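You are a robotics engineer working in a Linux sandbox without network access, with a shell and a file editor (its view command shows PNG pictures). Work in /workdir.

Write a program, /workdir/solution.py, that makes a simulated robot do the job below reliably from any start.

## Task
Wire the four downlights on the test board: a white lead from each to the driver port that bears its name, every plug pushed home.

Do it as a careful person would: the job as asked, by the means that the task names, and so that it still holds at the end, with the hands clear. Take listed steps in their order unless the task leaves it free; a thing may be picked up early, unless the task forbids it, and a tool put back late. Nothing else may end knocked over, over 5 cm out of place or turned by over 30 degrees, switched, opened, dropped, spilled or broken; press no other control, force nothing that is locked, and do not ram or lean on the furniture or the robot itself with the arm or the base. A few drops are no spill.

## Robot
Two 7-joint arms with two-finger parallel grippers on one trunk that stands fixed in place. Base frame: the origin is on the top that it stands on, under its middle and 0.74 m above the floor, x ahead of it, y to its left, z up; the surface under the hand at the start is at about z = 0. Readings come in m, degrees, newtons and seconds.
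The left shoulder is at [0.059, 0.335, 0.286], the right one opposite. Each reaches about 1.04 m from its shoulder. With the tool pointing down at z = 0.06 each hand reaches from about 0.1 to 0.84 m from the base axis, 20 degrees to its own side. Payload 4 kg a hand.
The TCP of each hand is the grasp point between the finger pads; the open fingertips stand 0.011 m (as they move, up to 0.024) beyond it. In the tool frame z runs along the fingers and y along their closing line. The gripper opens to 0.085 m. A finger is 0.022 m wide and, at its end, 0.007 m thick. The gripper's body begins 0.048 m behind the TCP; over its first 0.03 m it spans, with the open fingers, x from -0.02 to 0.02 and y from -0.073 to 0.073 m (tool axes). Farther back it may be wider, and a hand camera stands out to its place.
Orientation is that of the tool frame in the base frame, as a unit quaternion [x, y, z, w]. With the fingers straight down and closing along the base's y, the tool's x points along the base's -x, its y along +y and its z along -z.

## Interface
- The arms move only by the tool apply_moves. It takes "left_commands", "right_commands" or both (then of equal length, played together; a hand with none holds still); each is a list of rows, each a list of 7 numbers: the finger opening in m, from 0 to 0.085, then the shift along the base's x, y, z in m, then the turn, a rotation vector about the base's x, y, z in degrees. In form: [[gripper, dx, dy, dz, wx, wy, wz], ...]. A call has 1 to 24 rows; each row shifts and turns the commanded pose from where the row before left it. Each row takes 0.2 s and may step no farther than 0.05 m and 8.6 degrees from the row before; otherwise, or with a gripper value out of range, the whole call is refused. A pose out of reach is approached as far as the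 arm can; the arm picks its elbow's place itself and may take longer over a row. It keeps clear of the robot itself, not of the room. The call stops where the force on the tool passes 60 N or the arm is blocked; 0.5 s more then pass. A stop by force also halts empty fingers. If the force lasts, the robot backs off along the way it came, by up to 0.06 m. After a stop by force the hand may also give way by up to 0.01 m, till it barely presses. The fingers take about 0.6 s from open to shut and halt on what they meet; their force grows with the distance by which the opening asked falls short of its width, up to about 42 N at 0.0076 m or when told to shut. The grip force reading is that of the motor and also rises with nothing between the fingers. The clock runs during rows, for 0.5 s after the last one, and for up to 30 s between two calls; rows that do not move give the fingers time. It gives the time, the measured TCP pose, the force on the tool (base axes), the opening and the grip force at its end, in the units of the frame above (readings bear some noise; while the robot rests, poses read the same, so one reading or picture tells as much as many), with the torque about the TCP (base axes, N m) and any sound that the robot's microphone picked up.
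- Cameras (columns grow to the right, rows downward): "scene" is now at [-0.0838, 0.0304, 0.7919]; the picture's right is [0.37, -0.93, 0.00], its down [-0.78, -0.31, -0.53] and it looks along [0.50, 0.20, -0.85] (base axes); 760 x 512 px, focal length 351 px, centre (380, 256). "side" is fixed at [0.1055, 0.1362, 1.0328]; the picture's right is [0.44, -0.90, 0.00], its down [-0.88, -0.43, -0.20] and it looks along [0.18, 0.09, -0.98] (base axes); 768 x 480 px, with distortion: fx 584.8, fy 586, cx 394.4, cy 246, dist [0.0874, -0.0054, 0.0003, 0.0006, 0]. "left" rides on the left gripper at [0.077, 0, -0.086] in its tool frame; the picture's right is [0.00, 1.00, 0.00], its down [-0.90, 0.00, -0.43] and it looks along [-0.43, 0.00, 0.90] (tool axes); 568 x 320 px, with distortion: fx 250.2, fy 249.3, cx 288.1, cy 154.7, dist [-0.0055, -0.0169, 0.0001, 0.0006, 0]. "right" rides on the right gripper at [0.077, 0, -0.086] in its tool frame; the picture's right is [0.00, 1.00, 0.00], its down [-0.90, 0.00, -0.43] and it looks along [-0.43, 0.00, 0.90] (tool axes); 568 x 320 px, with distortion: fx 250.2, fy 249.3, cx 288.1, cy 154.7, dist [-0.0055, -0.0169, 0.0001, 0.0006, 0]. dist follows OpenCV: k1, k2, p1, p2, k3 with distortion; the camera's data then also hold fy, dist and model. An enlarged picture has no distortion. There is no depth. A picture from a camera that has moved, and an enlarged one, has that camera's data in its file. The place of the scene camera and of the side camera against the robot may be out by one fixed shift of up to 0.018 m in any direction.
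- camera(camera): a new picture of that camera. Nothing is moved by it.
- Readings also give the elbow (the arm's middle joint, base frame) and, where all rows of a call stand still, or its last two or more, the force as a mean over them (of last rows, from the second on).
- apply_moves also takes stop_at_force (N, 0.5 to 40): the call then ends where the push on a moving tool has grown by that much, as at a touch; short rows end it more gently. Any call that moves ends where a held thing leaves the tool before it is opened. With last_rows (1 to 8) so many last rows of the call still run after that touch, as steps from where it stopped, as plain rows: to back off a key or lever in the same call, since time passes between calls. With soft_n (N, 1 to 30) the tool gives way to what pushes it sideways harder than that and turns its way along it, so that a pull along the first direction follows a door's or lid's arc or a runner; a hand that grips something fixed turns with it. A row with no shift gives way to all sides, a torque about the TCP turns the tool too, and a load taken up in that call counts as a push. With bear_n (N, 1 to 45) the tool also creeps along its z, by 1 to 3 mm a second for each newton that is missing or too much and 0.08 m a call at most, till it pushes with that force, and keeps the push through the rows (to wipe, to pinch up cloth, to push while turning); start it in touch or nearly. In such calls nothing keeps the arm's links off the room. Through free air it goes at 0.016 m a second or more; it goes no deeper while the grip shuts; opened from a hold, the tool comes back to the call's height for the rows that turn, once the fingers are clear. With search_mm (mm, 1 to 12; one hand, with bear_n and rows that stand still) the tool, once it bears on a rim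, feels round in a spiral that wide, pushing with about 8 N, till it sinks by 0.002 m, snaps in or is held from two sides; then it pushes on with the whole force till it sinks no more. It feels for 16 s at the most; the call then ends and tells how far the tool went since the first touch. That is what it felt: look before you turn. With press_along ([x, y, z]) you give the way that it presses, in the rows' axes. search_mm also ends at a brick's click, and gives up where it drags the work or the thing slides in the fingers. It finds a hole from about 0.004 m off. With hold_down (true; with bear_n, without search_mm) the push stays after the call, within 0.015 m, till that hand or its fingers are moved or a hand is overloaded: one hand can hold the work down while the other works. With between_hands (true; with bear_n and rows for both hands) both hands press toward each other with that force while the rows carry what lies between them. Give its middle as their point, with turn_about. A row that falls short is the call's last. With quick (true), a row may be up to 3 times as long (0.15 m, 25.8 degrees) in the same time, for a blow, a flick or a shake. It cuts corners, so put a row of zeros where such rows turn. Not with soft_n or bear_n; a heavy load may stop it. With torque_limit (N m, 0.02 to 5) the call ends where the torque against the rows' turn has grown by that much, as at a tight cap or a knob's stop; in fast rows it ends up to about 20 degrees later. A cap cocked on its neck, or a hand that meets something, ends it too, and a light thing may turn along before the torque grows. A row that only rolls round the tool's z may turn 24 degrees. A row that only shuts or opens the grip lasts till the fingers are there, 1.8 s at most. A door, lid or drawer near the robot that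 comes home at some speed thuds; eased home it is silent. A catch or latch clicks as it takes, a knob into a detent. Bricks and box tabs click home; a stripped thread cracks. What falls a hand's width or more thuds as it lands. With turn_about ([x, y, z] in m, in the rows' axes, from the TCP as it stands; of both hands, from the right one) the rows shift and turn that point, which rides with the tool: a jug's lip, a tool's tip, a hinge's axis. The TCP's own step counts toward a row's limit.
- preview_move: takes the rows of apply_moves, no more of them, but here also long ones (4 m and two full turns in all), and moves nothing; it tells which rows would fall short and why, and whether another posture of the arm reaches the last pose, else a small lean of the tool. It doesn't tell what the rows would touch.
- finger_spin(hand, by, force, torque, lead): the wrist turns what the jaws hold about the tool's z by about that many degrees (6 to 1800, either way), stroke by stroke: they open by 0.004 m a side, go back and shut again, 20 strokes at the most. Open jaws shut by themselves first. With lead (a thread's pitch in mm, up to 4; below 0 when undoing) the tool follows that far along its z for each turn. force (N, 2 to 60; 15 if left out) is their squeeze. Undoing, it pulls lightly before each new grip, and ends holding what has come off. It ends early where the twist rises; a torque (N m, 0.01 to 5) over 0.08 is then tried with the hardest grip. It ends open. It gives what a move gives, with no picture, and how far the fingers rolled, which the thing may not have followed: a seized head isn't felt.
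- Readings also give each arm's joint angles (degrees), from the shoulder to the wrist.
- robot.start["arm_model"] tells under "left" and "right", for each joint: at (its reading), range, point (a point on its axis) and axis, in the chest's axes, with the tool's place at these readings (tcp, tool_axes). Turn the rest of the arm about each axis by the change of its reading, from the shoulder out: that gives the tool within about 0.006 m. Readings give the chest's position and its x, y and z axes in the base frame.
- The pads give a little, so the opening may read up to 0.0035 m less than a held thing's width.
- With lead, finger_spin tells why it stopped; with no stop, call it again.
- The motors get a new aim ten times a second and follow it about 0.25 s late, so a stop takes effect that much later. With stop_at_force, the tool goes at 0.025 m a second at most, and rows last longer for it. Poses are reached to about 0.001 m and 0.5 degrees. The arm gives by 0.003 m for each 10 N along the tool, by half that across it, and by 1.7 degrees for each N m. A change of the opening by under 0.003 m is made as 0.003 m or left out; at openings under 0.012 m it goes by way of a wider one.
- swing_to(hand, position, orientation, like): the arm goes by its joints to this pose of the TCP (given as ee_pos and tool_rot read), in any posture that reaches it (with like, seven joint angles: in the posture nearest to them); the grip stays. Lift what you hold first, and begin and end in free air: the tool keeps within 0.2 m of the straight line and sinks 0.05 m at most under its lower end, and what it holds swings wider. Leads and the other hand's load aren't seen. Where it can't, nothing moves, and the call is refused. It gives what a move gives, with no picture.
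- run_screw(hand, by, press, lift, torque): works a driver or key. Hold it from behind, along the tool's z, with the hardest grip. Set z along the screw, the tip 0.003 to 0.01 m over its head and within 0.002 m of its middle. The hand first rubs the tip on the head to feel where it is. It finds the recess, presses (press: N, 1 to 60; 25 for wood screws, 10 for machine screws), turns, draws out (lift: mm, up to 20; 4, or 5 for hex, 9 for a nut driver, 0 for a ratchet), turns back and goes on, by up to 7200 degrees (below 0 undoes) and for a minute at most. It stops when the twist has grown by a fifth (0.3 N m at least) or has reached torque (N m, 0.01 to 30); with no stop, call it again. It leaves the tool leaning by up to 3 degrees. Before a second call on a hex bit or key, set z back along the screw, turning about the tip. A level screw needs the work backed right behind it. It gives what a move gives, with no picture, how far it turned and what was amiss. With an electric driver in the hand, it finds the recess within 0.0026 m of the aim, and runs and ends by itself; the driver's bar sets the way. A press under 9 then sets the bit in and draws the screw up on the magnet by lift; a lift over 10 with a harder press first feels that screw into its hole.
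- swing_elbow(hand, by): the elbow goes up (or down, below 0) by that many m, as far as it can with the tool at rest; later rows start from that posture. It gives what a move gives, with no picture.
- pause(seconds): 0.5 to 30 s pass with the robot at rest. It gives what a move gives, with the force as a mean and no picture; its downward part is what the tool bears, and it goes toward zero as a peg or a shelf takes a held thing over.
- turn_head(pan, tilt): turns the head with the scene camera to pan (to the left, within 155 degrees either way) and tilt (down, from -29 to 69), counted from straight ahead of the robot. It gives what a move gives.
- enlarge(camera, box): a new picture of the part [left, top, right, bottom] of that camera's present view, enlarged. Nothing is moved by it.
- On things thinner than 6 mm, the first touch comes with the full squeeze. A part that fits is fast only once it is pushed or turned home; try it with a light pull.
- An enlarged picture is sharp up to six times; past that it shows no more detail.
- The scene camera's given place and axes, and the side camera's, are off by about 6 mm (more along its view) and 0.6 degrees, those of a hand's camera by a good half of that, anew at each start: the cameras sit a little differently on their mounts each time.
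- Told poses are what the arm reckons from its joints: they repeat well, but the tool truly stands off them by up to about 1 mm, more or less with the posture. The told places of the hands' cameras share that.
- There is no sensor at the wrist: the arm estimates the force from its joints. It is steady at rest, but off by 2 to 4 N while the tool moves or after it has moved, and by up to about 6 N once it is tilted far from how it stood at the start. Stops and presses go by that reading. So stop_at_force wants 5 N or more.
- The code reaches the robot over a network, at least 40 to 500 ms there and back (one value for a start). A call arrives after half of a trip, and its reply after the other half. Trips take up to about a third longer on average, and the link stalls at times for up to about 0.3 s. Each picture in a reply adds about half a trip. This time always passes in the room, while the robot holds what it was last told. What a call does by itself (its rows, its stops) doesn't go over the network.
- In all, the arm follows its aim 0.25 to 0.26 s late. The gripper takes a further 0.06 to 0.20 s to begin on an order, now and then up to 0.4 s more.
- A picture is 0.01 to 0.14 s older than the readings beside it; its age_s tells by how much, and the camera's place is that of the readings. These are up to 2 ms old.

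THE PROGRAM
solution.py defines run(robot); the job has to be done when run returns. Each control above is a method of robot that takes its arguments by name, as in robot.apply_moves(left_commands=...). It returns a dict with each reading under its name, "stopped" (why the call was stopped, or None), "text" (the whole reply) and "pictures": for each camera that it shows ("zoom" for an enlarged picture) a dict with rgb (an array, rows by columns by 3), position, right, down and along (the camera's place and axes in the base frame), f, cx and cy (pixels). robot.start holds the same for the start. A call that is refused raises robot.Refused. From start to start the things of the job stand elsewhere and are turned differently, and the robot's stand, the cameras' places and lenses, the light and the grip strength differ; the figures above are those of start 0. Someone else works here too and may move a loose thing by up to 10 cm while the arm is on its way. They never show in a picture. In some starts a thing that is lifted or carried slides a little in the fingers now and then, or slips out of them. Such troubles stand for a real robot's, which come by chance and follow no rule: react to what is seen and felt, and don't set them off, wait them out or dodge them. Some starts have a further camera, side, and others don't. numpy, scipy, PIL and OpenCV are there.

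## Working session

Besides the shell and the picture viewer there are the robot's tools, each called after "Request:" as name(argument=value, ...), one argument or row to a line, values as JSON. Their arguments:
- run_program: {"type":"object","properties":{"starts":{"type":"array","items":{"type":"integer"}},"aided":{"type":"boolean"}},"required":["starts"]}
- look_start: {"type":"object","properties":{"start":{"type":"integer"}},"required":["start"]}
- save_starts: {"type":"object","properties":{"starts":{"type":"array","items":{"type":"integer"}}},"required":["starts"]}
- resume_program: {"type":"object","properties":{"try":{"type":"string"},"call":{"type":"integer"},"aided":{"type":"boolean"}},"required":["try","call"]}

Start 0 reads:
clock: 0.0
left_ee_pos: [0.3605, 0.483, 0.3587]
left_tool_rot: [0.0, 1.0, 0.0, 0.0]
left_contact_force: [0.0, 0.0, 0.0]
left_wrist_torque: [0.0, 0.0, 0.0]
left_opening: 0.0852
left_gripper_force: 0.1
left_joint angles: [-6.7, 3.0, 21.9, 94.1, -1.1, 83.1, -151.3]
left_elbow: [0.0829, 0.3389, 0.7059]
right_ee_pos: [0.371, 0.0618, 0.2381]
right_tool_rot: [0.0, 1.0, 0.0, 0.0]
right_contact_force: [0.0, 0.0, 0.0]
right_wrist_torque: [0.0, 0.0, 0.0]
right_opening: 0.0852
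right_gripper_force: 0.0
right_joint angles: [50.9, 29.1, -1.0, 80.6, 0.5, 70.3, 128.2]
right_elbow: [0.1931, -0.1751, 0.6539]
chest position: [-0.0001, 0.0, 0.2857]
chest axes: [[1.0, 0.0, 0.0], [0.0, 1.0, 0.0], [0.0, 0.0, 1.0]]
head pan, tilt: [21.8, 57.7]
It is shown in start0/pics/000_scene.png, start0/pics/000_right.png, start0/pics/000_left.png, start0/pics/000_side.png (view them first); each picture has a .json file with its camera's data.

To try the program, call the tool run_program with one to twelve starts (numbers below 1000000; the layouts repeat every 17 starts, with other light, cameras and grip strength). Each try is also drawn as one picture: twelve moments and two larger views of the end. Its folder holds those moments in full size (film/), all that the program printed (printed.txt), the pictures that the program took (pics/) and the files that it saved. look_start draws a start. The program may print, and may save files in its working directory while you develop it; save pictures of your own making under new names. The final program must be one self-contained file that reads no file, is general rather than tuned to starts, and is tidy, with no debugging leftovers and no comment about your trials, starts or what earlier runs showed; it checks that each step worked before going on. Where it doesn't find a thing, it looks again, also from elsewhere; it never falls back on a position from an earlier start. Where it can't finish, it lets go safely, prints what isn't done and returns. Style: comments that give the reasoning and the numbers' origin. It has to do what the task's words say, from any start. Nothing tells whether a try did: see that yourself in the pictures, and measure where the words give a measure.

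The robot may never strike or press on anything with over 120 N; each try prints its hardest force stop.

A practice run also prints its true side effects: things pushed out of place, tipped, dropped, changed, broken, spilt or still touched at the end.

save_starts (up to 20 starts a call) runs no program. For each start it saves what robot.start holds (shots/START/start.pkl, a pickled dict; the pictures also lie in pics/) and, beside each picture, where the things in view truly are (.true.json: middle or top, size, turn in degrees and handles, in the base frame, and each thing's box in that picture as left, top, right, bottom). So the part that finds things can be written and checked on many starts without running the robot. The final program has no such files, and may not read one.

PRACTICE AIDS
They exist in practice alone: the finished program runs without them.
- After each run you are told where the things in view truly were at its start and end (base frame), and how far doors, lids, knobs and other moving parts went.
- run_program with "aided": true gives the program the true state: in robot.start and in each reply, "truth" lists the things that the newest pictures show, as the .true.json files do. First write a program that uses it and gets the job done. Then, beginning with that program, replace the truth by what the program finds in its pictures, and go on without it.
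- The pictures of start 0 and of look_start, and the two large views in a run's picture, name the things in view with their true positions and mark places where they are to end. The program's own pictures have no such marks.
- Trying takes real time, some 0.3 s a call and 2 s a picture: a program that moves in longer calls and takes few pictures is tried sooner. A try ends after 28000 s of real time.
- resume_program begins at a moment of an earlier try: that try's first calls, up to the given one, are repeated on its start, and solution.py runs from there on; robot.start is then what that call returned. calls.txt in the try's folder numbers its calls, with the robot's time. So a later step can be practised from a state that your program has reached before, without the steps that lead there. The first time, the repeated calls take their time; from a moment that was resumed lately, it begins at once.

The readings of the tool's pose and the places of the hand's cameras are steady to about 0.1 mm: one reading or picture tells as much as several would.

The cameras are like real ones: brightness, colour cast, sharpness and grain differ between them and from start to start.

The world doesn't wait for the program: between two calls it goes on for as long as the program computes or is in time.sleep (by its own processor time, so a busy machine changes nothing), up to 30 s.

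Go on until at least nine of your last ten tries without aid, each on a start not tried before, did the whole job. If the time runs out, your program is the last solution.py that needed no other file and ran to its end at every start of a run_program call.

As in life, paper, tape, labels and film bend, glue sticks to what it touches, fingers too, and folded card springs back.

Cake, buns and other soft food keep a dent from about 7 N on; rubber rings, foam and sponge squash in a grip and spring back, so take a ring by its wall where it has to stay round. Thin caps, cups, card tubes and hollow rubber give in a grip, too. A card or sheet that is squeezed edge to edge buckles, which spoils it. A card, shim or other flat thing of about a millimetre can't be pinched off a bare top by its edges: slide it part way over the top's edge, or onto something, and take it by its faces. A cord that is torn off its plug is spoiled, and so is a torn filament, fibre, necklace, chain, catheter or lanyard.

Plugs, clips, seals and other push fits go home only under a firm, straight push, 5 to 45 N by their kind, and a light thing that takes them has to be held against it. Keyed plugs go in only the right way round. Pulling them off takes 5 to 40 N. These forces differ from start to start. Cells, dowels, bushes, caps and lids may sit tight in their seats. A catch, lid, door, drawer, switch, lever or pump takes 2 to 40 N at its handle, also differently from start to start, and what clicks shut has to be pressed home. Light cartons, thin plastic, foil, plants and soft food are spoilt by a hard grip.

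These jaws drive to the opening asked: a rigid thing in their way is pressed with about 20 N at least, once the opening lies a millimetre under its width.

```bash
cd /workdir; ls -laR . | head -50; cat start0/pics/*.json; nproc; free -g; python3 -c "import cv2, numpy, scipy; print(cv2.__version__, numpy.__version__, scipy.__version__)"
```

```text
.:
total 16
drwxr-xr-x  4 agent agent 4096 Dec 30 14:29 .
drwxr-xr-x 22 root  root  4096 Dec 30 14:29 ..
drwxr-xr-x  2 agent agent 4096 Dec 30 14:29 pics
drwxr-xr-x  3 agent agent 4096 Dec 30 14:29 start0

./pics:
total 8
drwxr-xr-x 2 agent agent 4096 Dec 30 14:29 .
drwxr-xr-x 4 agent agent 4096 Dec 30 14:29 ..

./start0:
total 12
drwxr-xr-x 3 agent agent 4096 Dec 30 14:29 .
drwxr-xr-x 4 agent agent 4096 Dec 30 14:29 ..
drwxr-xr-x 2 agent agent 4096 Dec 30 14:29 pics

./start0/pics:
total 1660
drwxr-xr-x 2 agent agent   4096 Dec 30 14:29 .
drwxr-xr-x 3 agent agent   4096 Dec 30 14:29 ..
-rw-r--r-- 1 agent agent    272 Jan  1  1970 000_left.json
-rw-r--r-- 1 agent agent 268258 Jan  1  1970 000_left.png
-rw-r--r-- 1 agent agent    276 Jan  1  1970 000_right.json
-rw-r--r-- 1 agent agent 255493 Jan  1  1970 000_right.png
-rw-r--r-- 1 agent agent    198 Jan  1  1970 000_scene.json
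-rw-r--r-- 1 agent agent 601277 Jan  1  1970 000_scene.png
-rw-r--r-- 1 agent agent    276 Jan  1  1970 000_side.json
-rw-r--r-- 1 agent agent 542538 Jan  1  1970 000_side.png
{"position": [0.2834, 0.4819, 0.4451], "right": [-0.0003, 1.0, -0.0001], "down": [0.9026, 0.0004, 0.4306], "along": [0.4306, 0.0, -0.9026], "f": 250.2, "cx": 288.1, "cy": 154.7, "fy": 249.3, "dist": [-0.0055, -0.0169, 0.0001, 0.0006, 0], "model": "radial", "age_s": 0.037}{"position": [0.2931, 0.0621, 0.3243], "right": [-0.0011, 1.0, -0.0011], "down": [0.9026, 0.0016, 0.4306], "along": [0.4306, -0.0005, -0.9026], "f": 250.2, "cx": 288.1, "cy": 154.7, "fy": 249.3, "dist": [-0.0055, -0.0169, 0.0001, 0.0006, 0], "model": "radial", "age_s": 0.036}{"position": [-0.0838, 0.0304, 0.7919], "right": [0.371, -0.9286, 0.0], "down": [-0.7849, -0.3136, -0.5344], "along": [0.4963, 0.1983, -0.8452], "f": 350.7, "cx": 380.0, "cy": 256.0, "age_s": 0.048}{"position": [0.1055, 0.1362, 1.0328], "right": [0.4403, -0.8978, 0.0], "down": [-0.8802, -0.4317, -0.1971], "along": [0.1769, 0.0868, -0.9804], "f": 584.8, "cx": 394.4, "cy": 246.0, "fy": 586.0, "dist": [0.0874, -0.0054, 0.0003, 0.0006, 0], "model": "radial", "age_s": 0.061}2
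               total        used        free      shared  buff/cache   available
Mem:               3           0           3           0           0           3
Swap:              0           0           0
4.12.0 2.3.5 1.16.1
```

View /workdir/start0/pics/000_scene.png

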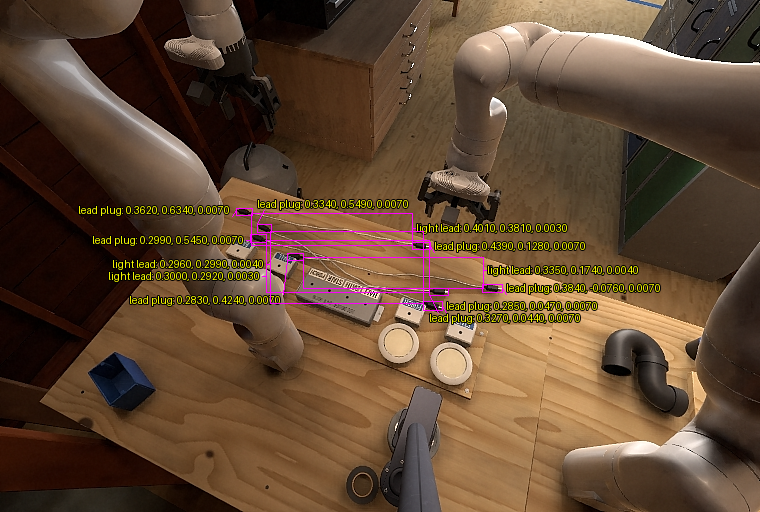

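View /workdir/start0/pics/000_side.png

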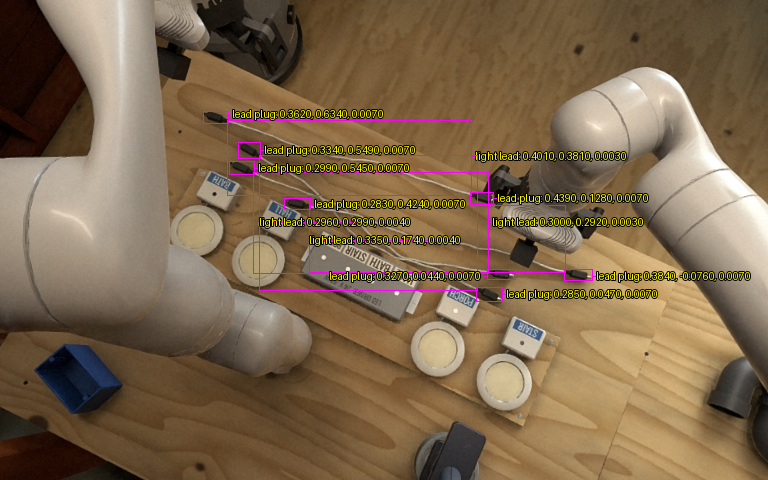

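View /workdir/start0/pics/000_left.png

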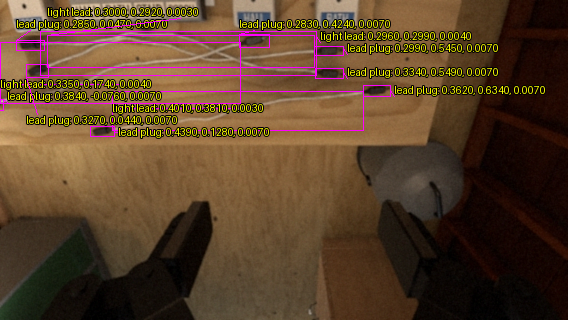

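View /workdir/start0/pics/000_right.png

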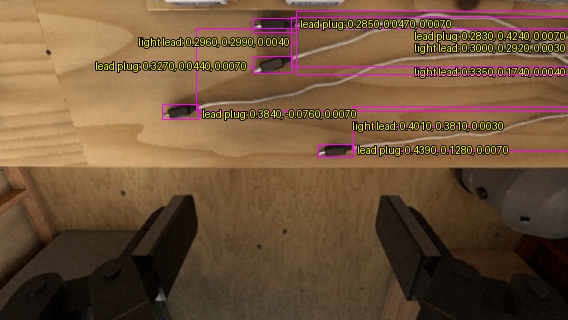

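Request:
save_starts(
  starts=[0,1,2,3,4,5,6,7,8,9,10,11,12,13,14,15,16],
)

```text
shots/0: start.pkl, pics/000_scene.true.json, pics/000_right.true.json, pics/000_left.true.json, pics/000_side.true.json
shots/1: start.pkl, pics/000_scene.true.json, pics/000_right.true.json, pics/000_left.true.json, pics/000_side.true.json
shots/2: start.pkl, pics/000_scene.true.json, pics/000_right.true.json, pics/000_left.true.json, pics/000_side.true.json
shots/3: start.pkl, pics/000_scene.true.json, pics/000_right.true.json, pics/000_left.true.json, pics/000_side.true.json
shots/4: start.pkl, pics/000_scene.true.json, pics/000_right.true.json, pics/000_left.true.json, pics/000_side.true.json
shots/5: start.pkl, pics/000_scene.true.json, pics/000_right.true.json, pics/000_left.true.json, pics/000_side.true.json
shots/6: start.pkl, pics/000_scene.true.json, pics/000_right.true.json, pics/000_left.true.json, pics/000_side.true.json
shots/7: start.pkl, pics/000_scene.true.json, pics/000_right.true.json, pics/000_left.true.json, pics/000_side.true.json
shots/8: start.pkl, pics/000_scene.true.json, pics/000_right.true.json, pics/000_left.true.json, pics/000_side.true.json
shots/9: start.pkl, pics/000_scene.true.json, pics/000_right.true.json, pics/000_left.true.json, pics/000_side.true.json
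shots/10: start.pkl, pics/000_scene.true.json, pics/000_right.true.json, pics/000_left.true.json, pics/000_side.true.json
shots/11: start.pkl, pics/000_scene.true.json, pics/000_right.true.json, pics/000_left.true.json, pics/000_side.true.json
shots/12: start.pkl, pics/000_scene.true.json, pics/000_right.true.json, pics/000_left.true.json, pics/000_side.true.json
shots/13: start.pkl, pics/000_scene.true.json, pics/000_right.true.json, pics/000_left.true.json, pics/000_side.true.json
shots/14: start.pkl, pics/000_scene.true.json, pics/000_right.true.json, pics/000_left.true.json, pics/000_side.true.json
shots/15: start.pkl, pics/000_scene.true.json, pics/000_right.true.json, pics/000_left.true.json, pics/000_side.true.json
shots/16: start.pkl, pics/000_scene.true.json, pics/000_right.true.json, pics/000_left.true.json, pics/000_side.true.json
```

```bash
cd /workdir; ls shots/0 shots/0/pics; cat shots/0/pics/000_scene.true.json; echo; python3 -c "
import pickle
d=pickle.load(open('shots/0/start.pkl','rb'))
for k,v in d.items():
    if k=='pictures':
        for c,p in v.items(): print(c,{a:(b if a!='rgb' else b.shape) for a,b in p.items()})
    else: print(k,repr(v))
"
```

```text
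shots/0:
pics
start.pkl

shots/0/pics:
000_left.json
000_left.png
000_left.true.json
000_right.json
000_right.png
000_right.true.json
000_scene.json
000_scene.png
000_scene.true.json
000_side.json
000_side.png
000_side.true.json
{"time_s": 0.0, "things": [{"name": "light lead", "centre": [0.401, 0.381, 0.003], "corners": [[0.365, 0.612, 0.006], [0.365, 0.612, 0.006], [0.436, 0.149, 0.006], [0.436, 0.149, 0.006]], "top_z": 0.006, "box": [251, 213, 412, 245]}, {"name": "lead plug", "centre": [0.439, 0.128, 0.007], "size": [0.013, 0.013, 0.048], "yaw": 50.0, "tilt": 90, "foot_top_z": [0.0, 0.013], "box": [412, 242, 430, 249]}, {"name": "lead plug", "centre": [0.362, 0.634, 0.007], "size": [0.013, 0.013, 0.048], "yaw": 85.0, "tilt": 90, "foot_top_z": [0.0, 0.013], "box": [236, 208, 252, 215]}, {"name": "light lead", "centre": [0.335, 0.174, 0.004], "corners": [[0.288, 0.403, 0.008], [0.288, 0.403, 0.008], [0.38, -0.055, 0.006], [0.38, -0.055, 0.006]], "top_z": 0.008, "box": [303, 257, 483, 288]}, {"name": "lead plug", "centre": [0.384, -0.076, 0.007], "size": [0.013, 0.013, 0.048], "yaw": 23.0, "tilt": 90, "foot_top_z": [0.0, 0.013], "box": [482, 284, 502, 292]}, {"name": "lead plug", "centre": [0.283, 0.424, 0.007], "size": [0.013, 0.013, 0.048], "yaw": 103.0, "tilt": 87, "foot_top_z": [0.0, 0.015], "box": [287, 253, 303, 260]}, {"name": "light lead", "centre": [0.296, 0.299, 0.004], "corners": [[0.332, 0.528, 0.006], [0.285, 0.068, 0.006], [0.285, 0.068, 0.006], [0.332, 0.528, 0.006]], "top_z": 0.006, "box": [270, 231, 423, 303]}, {"name": "lead plug", "centre": [0.285, 0.047, 0.007], "size": [0.013, 0.013, 0.048], "yaw": 86.0, "tilt": 90, "foot_top_z": [0.0, 0.013], "box": [423, 301, 442, 310]}, {"name": "lead plug", "centre": [0.334, 0.549, 0.007], "size": [0.013, 0.013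, 0.048], "yaw": 95.0, "tilt": 90, "foot_top_z": [0.0, 0.013], "box": [257, 224, 271, 232]}, {"name": "light lead", "centre": [0.3, 0.292, 0.003], "corners": [[0.3, 0.523, 0.006], [0.3, 0.523, 0.006], [0.32, 0.065, 0.006], [0.32, 0.065, 0.006]], "top_z": 0.006, "box": [266, 240, 429, 292]}, {"name": "lead plug", "centre": [0.327, 0.044, 0.007], "size": [0.013, 0.013, 0.048], "yaw": 73.0, "tilt": 90, "foot_top_z": [0.0, 0.013], "box": [429, 288, 448, 295]}, {"name": "lead plug", "centre": [0.299, 0.545, 0.007], "size": [0.013, 0.013, 0.048], "yaw": 110.0, "tilt": 90, "foot_top_z": [0.0, 0.013], "box": [250, 234, 266, 242]}]}
stopped None
text 'clock: 0.0\nleft_ee_pos: [0.3605, 0.483, 0.3587]\nleft_tool_rot: [0.0, 1.0, 0.0, 0.0]\nleft_contact_force: [0.0, 0.0, 0.0]\nleft_wrist_torque: [0.0, 0.0, 0.0]\nleft_opening: 0.0852\nleft_gripper_force: 0.1\nleft_joint angles: [-6.7, 3.0, 21.9, 94.1, -1.1, 83.1, -151.3]\nleft_elbow: [0.0829, 0.3389, 0.7059]\nright_ee_pos: [0.371, 0.0618, 0.2381]\nright_tool_rot: [0.0, 1.0, 0.0, 0.0]\nright_contact_force: [0.0, 0.0, 0.0]\nright_wrist_torque: [0.0, 0.0, 0.0]\nright_opening: 0.0852\nright_gripper_force: 0.0\nright_joint angles: [50.9, 29.1, -1.0, 80.6, 0.5, 70.3, 128.2]\nright_elbow: [0.1931, -0.1751, 0.6539]\nchest position: [-0.0001, 0.0, 0.2857]\nchest axes: [[1.0, 0.0, 0.0], [0.0, 1.0, 0.0], [0.0, 0.0, 1.0]]\nhead pan, tilt: [21.8, 57.7]'
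clock 0.0
left_ee_pos [0.3605, 0.483, 0.3587]
left_tool_rot [0.0, 1.0, 0.0, 0.0]
left_contact_force [0.0, 0.0, 0.0]
left_wrist_torque [0.0, 0.0, 0.0]
left_opening 0.0852
left_gripper_force 0.1
left_joint angles [-6.7, 3.0, 21.9, 94.1, -1.1, 83.1, -151.3]
left_elbow [0.0829, 0.3389, 0.7059]
right_ee_pos [0.371, 0.0618, 0.2381]
right_tool_rot [0.0, 1.0, 0.0, 0.0]
right_contact_force [0.0, 0.0, 0.0]
right_wrist_torque [0.0, 0.0, 0.0]
right_opening 0.0852
right_gripper_force 0.0
right_joint angles [50.9, 29.1, -1.0, 80.6, 0.5, 70.3, 128.2]
right_elbow [0.1931, -0.1751, 0.6539]
chest position [-0.0001, 0.0, 0.2857]
chest axes [[1.0, 0.0, 0.0], [0.0, 1.0, 0.0], [0.0, 0.0, 1.0]]
head pan, tilt [21.8, 57.7]
scene {'position': array([-0.0838,  0.0304,  0.7919]), 'right': array([ 0.371 , -0.9286,  0.    ]), 'down': array([-0.7849, -0.3136, -0.5344]), 'along': array([ 0.4963,  0.1983, -0.8452]), 'f': 350.7, 'cx': 380.0, 'cy': 256.0, 'age_s': 0.048, 'rgb': (512, 760, 3)}
right {'position': array([0.2931, 0.0621, 0.3243]), 'right': array([-0.0011,  1.    , -0.0011]), 'down': array([0.9026, 0.0016, 0.4306]), 'along': array([ 4.306e-01, -5.000e-04, -9.026e-01]), 'f': 250.2, 'cx': 288.1, 'cy': 154.7, 'fy': 249.3, 'dist': array([-0.0055, -0.0169,  0.0001,  0.0006,  0.    ]), 'model': 'radial', 'age_s': 0.036, 'rgb': (320, 568, 3)}
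left {'position': array([0.2834, 0.4819, 0.4451]), 'right': array([-3.e-04,  1.e+00, -1.e-04]), 'down': array([9.026e-01, 4.000e-04, 4.306e-01]), 'along': array([ 0.4306,  0.    , -0.9026]), 'f': 250.2, 'cx': 288.1, 'cy': 154.7, 'fy': 249.3, 'dist': array([-0.0055, -0.0169,  0.0001,  0.0006,  0.    ]), 'model': 'radial', 'age_s': 0.037, 'rgb': (320, 568, 3)}
side {'position': array([0.1055, 0.1362, 1.0328]), 'right': array([ 0.4403, -0.8978,  0.    ]), 'down': array([-0.8802, -0.4317, -0.1971]), 'along': array([ 0.1769,  0.0868, -0.9804]), 'f': 584.8, 'cx': 394.4, 'cy': 246.0, 'fy': 586.0, 'dist': array([ 0.0874, -0.0054,  0.0003,  0.0006,  0.    ]), 'model': 'radial', 'age_s': 0.061, 'rgb': (480, 768, 3)}
arm_model {'left': {'at': [-6.74, 2.98, 21.86, 94.08, -1.11, 83.13, -151.28], 'range': [[-175.0, 175.0], [-126.0, 126.0], [-175.0, 175.0], [2.0, 145.0], [-175.0, 175.0], [-117.0, 117.0], [-175.0, 175.0]], 'point': [[0.06, 0.33, -0.1283], [0.0594, 0.3353, 0.0], [0.0695, 0.343, 0.2101], [0.0834, 0.3386, 0.4201], [0.268, 0.4324, 0.3952], [0.3603, 0.4828, 0.3825], [0.3604, 0.4827, 0.2151]], 'axis': [[0.0, 0.0, -1.0], [-0.1173, 0.9931, 0.0], [0.0516, 0.0061, 0.9986], [-0.4782, 0.878, 0.0194], [0.8708, 0.4769, -0.1191], [-0.4803, 0.8771, 0.0001], [0.0005, 0.0004, -1.0]], 'slides': [False, False, False, False, False, False, False], 'tcp': [0.3605, 0.4828, 0.073], 'tool_axes': [[-1.0, 0.0002, -0.0005], [0.0002, 1.0, 0.0004], [0.0005, 0.0004, -1.0]]}, 'right': {'at': [50.85, 29.09, -0.97, 80.6, 0.54, 70.33, 128.16], 'range': [[-175.0, 175.0], [-126.0, 126.0], [-175.0, 175.0], [2.0, 145.0], [-175.0, 175.0], [-117.0, 117.0], [-175.0, 175.0]], 'point': [[0.06, -0.33, -0.1283], [0.0642, -0.3334, 0.0], [0.1337, -0.2581, 0.1839], [0.1933, -0.1748, 0.3678], [0.3095, -0.0165, 0.2976],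 [0.3709, 0.062, 0.2619], [0.3708, 0.062, 0.0944]], 'axis': [[0.0, 0.0, 1.0], [-0.7755, 0.6313, 0.0], [-0.307, -0.3771, -0.8738], [-0.7847, 0.6198, 0.0082], [-0.5814, -0.7405, 0.337], [-0.7867, 0.6174, -0.0007], [-0.0003, 0.0007, 1.0]], 'slides': [False, False, False, False, False, False, False], 'tcp': [0.3709, 0.0619, -0.0476], 'tool_axes': [[-1.0, -0.0007, -0.0003], [-0.0007, 1.0, -0.0007], [0.0003, -0.0007, -1.0]]}}
```

```bash
cd /workdir; mkdir -p tmp; cat > tmp/mont.py <<'E'
import pickle, cv2, numpy as np
for cam in ['scene','side']:
    ims=[]
    for s in range(17):
        d=pickle.load(open(f'shots/{s}/start.pkl','rb'))
        if cam=='scene': print(s,d['left_ee_pos'],d['right_ee_pos'],d['head pan, tilt'],d['chest position'],d['chest axes'][0],{c:(p['rgb'].shape[:2],round(p['f']),np.round(p['position'],2).tolist()) for c,p in d['pictures'].items()})
        if cam in d['pictures']:
            im=d['pictures'][cam]['rgb'][:,:,::-1].copy()
            im=cv2.resize(im,(760,512))
            cv2.putText(im,str(s),(10,30),0,1,(0,255,255),2)
            ims.append(im)
    while len(ims)%4: ims.append(np.zeros_like(ims[0]))
    for k in range(0,len(ims),4):
        cv2.imwrite(f'tmp/m_{cam}_{k//4}.png',np.vstack([np.hstack(ims[k:k+2]),np.hstack(ims[k+2:k+4])]))
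E
python3 tmp/mont.py
```

```text
0 [0.3605, 0.483, 0.3587] [0.371, 0.0618, 0.2381] [21.8, 57.7] [-0.0001, 0.0, 0.2857] [1.0, 0.0, 0.0] {'scene': ((512, 760), 351, [-0.08, 0.03, 0.79]), 'right': ((320, 568), 250, [0.29, 0.06, 0.32]), 'left': ((320, 568), 250, [0.28, 0.48, 0.45]), 'side': ((480, 768), 585, [0.11, 0.14, 1.03])}
1 [0.4358, 0.6134, 0.3005] [0.3743, 0.038, 0.2591] [41.0, 65.7] [0.0, 0.0, 0.2857] [1.0, 0.0, 0.0] {'scene': ((512, 760), 379, [-0.11, 0.05, 0.78]), 'right': ((320, 568), 250, [0.3, 0.04, 0.35]), 'left': ((320, 568), 250, [0.36, 0.61, 0.39]), 'side': ((480, 768), 454, [0.14, 0.07, 1.0])}
2 [0.4154, 0.6265, 0.2974] [0.3753, 0.0209, 0.2946] [35.6, 49.5] [0.0, -0.0001, 0.2857] [1.0, 0.0, 0.0] {'scene': ((512, 760), 304, [-0.08, 0.05, 0.8]), 'right': ((320, 568), 250, [0.3, 0.02, 0.38]), 'left': ((320, 568), 250, [0.34, 0.63, 0.38]), 'side': ((480, 768), 512, [0.39, 0.34, 1.04])}
3 [0.4164, 0.4952, 0.3317] [0.3741, 0.0369, 0.364] [21.6, 60.7] [-0.0, 0.0001, 0.2858] [1.0, 0.0, 0.0] {'scene': ((512, 760), 377, [-0.09, 0.03, 0.79]), 'right': ((320, 568), 250, [0.3, 0.04, 0.45]), 'left': ((320, 568), 250, [0.34, 0.5, 0.42]), 'side': ((480, 768), 602, [0.21, 0.68, 1.0])}
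4 [0.4068, 0.5004, 0.2951] [0.3723, 0.056, 0.3401] [12.9, 59.0] [0.0001, 0.0003, 0.2859] [1.0, 0.0, 0.0] {'scene': ((512, 760), 284, [-0.08, 0.02, 0.79]), 'right': ((320, 568), 250, [0.3, 0.06, 0.43]), 'left': ((320, 568), 250, [0.33, 0.5, 0.38]), 'side': ((480, 768), 555, [0.1, 0.05, 1.01])}
5 [0.386, 0.4941, 0.3246] [0.373, 0.0498, 0.2749] [38.7, 65.8] [0.0001, -0.0, 0.286] [1.0, 0.0, 0.0] {'scene': ((512, 760), 356, [-0.11, 0.04, 0.78]), 'right': ((320, 568), 250, [0.3, 0.05, 0.36]), 'left': ((320, 568), 250, [0.31, 0.49, 0.41]), 'side': ((480, 768), 549, [0.11, 0.03, 1.01])}
6 [0.4989, 0.5599, 0.287] [0.3762, 0.0069, 0.2709] [22.8, 59.6] [0.0001, -0.0001, 0.2858] [1.0, 0.0, 0.0] {'scene': ((512, 760), 332, [-0.09, 0.03, 0.79]), 'right': ((320, 568), 250, [0.3, 0.01, 0.36]), 'left': ((320, 568), 250, [0.42, 0.56, 0.37]), 'side': ((480, 768), 641, [0.77, 0.3, 0.89])}
7 [0.4222, 0.4635, 0.2586] [0.4517, 0.0867, 0.3114] [21.7, 58.4] [-0.0001, -0.0002, 0.2859] [1.0, 0.0, 0.0] {'scene': ((512, 760), 298, [-0.08, 0.03, 0.79]), 'right': ((320, 568), 250, [0.37, 0.09, 0.4]), 'left': ((320, 568), 250, [0.34, 0.46, 0.34]), 'side': ((480, 768), 612, [0.12, -0.02, 1.01])}
8 [0.4289, 0.4782, 0.3388] [0.3745, 0.0359, 0.2621] [23.3, 57.2] [0.0001, -0.0001, 0.2858] [1.0, 0.0, 0.0] {'scene': ((512, 760), 364, [-0.08, 0.03, 0.79]), 'right': ((320, 568), 250, [0.3, 0.03, 0.35]), 'left': ((320, 568), 250, [0.35, 0.48, 0.43]), 'side': ((480, 768), 641, [0.53, 0.13, 1.02])}
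9 [0.498, 0.5473, 0.2949] [0.3739, 0.0416, 0.3144] [34.8, 67.0] [-0.0001, 0.0001, 0.286] [1.0, 0.0, 0.0] {'scene': ((512, 760), 298, [-0.1, 0.04, 0.78]), 'right': ((320, 568), 250, [0.3, 0.04, 0.4]), 'left': ((320, 568), 250, [0.42, 0.55, 0.38]), 'side': ((480, 768), 641, [0.59, 0.16, 0.98])}
10 [0.4564, 0.6342, 0.3031] [0.4526, 0.0822, 0.2712] [24.1, 55.4] [0.0001, 0.0001, 0.2859] [1.0, 0.0, 0.0] {'scene': ((512, 760), 341, [-0.08, 0.03, 0.8]), 'right': ((320, 568), 250, [0.38, 0.08, 0.36]), 'left': ((320, 568), 250, [0.38, 0.63, 0.39]), 'side': ((480, 768), 511, [0.23, 0.09, 1.08])}
11 [0.4319, 0.4492, 0.2635] [0.3715, 0.0593, 0.2374] [10.7, 56.4] [-0.0001, 0.0001, 0.2857] [1.0, 0.0, 0.0] {'scene': ((512, 760), 283, [-0.08, 0.02, 0.79]), 'right': ((320, 568), 250, [0.29, 0.06, 0.32]), 'left': ((320, 568), 250, [0.35, 0.45, 0.35]), 'side': ((480, 768), 585, [0.23, 0.57, 0.97])}
12 [0.3867, 0.4478, 0.3488] [0.3737, 0.0429, 0.2841] [23.9, 59.1] [0.0002, 0.0001, 0.2858] [1.0, 0.0, 0.0] {'scene': ((512, 760), 374, [-0.09, 0.03, 0.79]), 'right': ((320, 568), 250, [0.3, 0.04, 0.37]), 'left': ((320, 568), 250, [0.31, 0.45, 0.44]), 'side': ((480, 768), 593, [0.09, 0.01, 1.03])}
13 [0.4398, 0.5414, 0.3379] [0.3712, 0.0618, 0.2937] [17.1, 59.1] [-0.0, 0.0001, 0.2858] [1.0, 0.0, 0.0] {'scene': ((512, 760), 309, [-0.08, 0.02, 0.79]), 'right': ((320, 568), 250, [0.3, 0.06, 0.38]), 'left': ((320, 568), 250, [0.36, 0.54, 0.42]), 'side': ((480, 768), 641, [0.73, 0.26, 1.33])}
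14 [0.3561, 0.516, 0.3371] [0.3712, 0.0607, 0.268] [43.2, 63.1] [0.0001, -0.0001, 0.2858] [1.0, 0.0, 0.0] {'scene': ((512, 760), 316, [-0.11, 0.05, 0.78]), 'right': ((320, 568), 250, [0.3, 0.06, 0.35]), 'left': ((320, 568), 250, [0.28, 0.52, 0.42]), 'side': ((480, 768), 641, [0.59, 0.24, 0.99])}
15 [0.3534, 0.4731, 0.3583] [0.3726, 0.0517, 0.3473] [21.2, 59.3] [0.0, 0.0, 0.2857] [1.0, 0.0, 0.0] {'scene': ((512, 760), 360, [-0.09, 0.03, 0.79]), 'right': ((320, 568), 250, [0.3, 0.05, 0.43]), 'left': ((320, 568), 250, [0.28, 0.47, 0.44]), 'side': ((480, 768), 636, [0.0, -0.01, 1.03])}
16 [0.4493, 0.6, 0.2586] [0.3757, 0.0131, 0.2748] [34.6, 63.2] [0.0, 0.0, 0.2857] [1.0, 0.0, 0.0] {'scene': ((512, 760), 366, [-0.1, 0.04, 0.78]), 'right': ((320, 568), 250, [0.3, 0.01, 0.36]), 'left': ((320, 568), 250, [0.37, 0.6, 0.34]), 'side': ((480, 768), 484, [0.25, 0.18, 1.02])}
```

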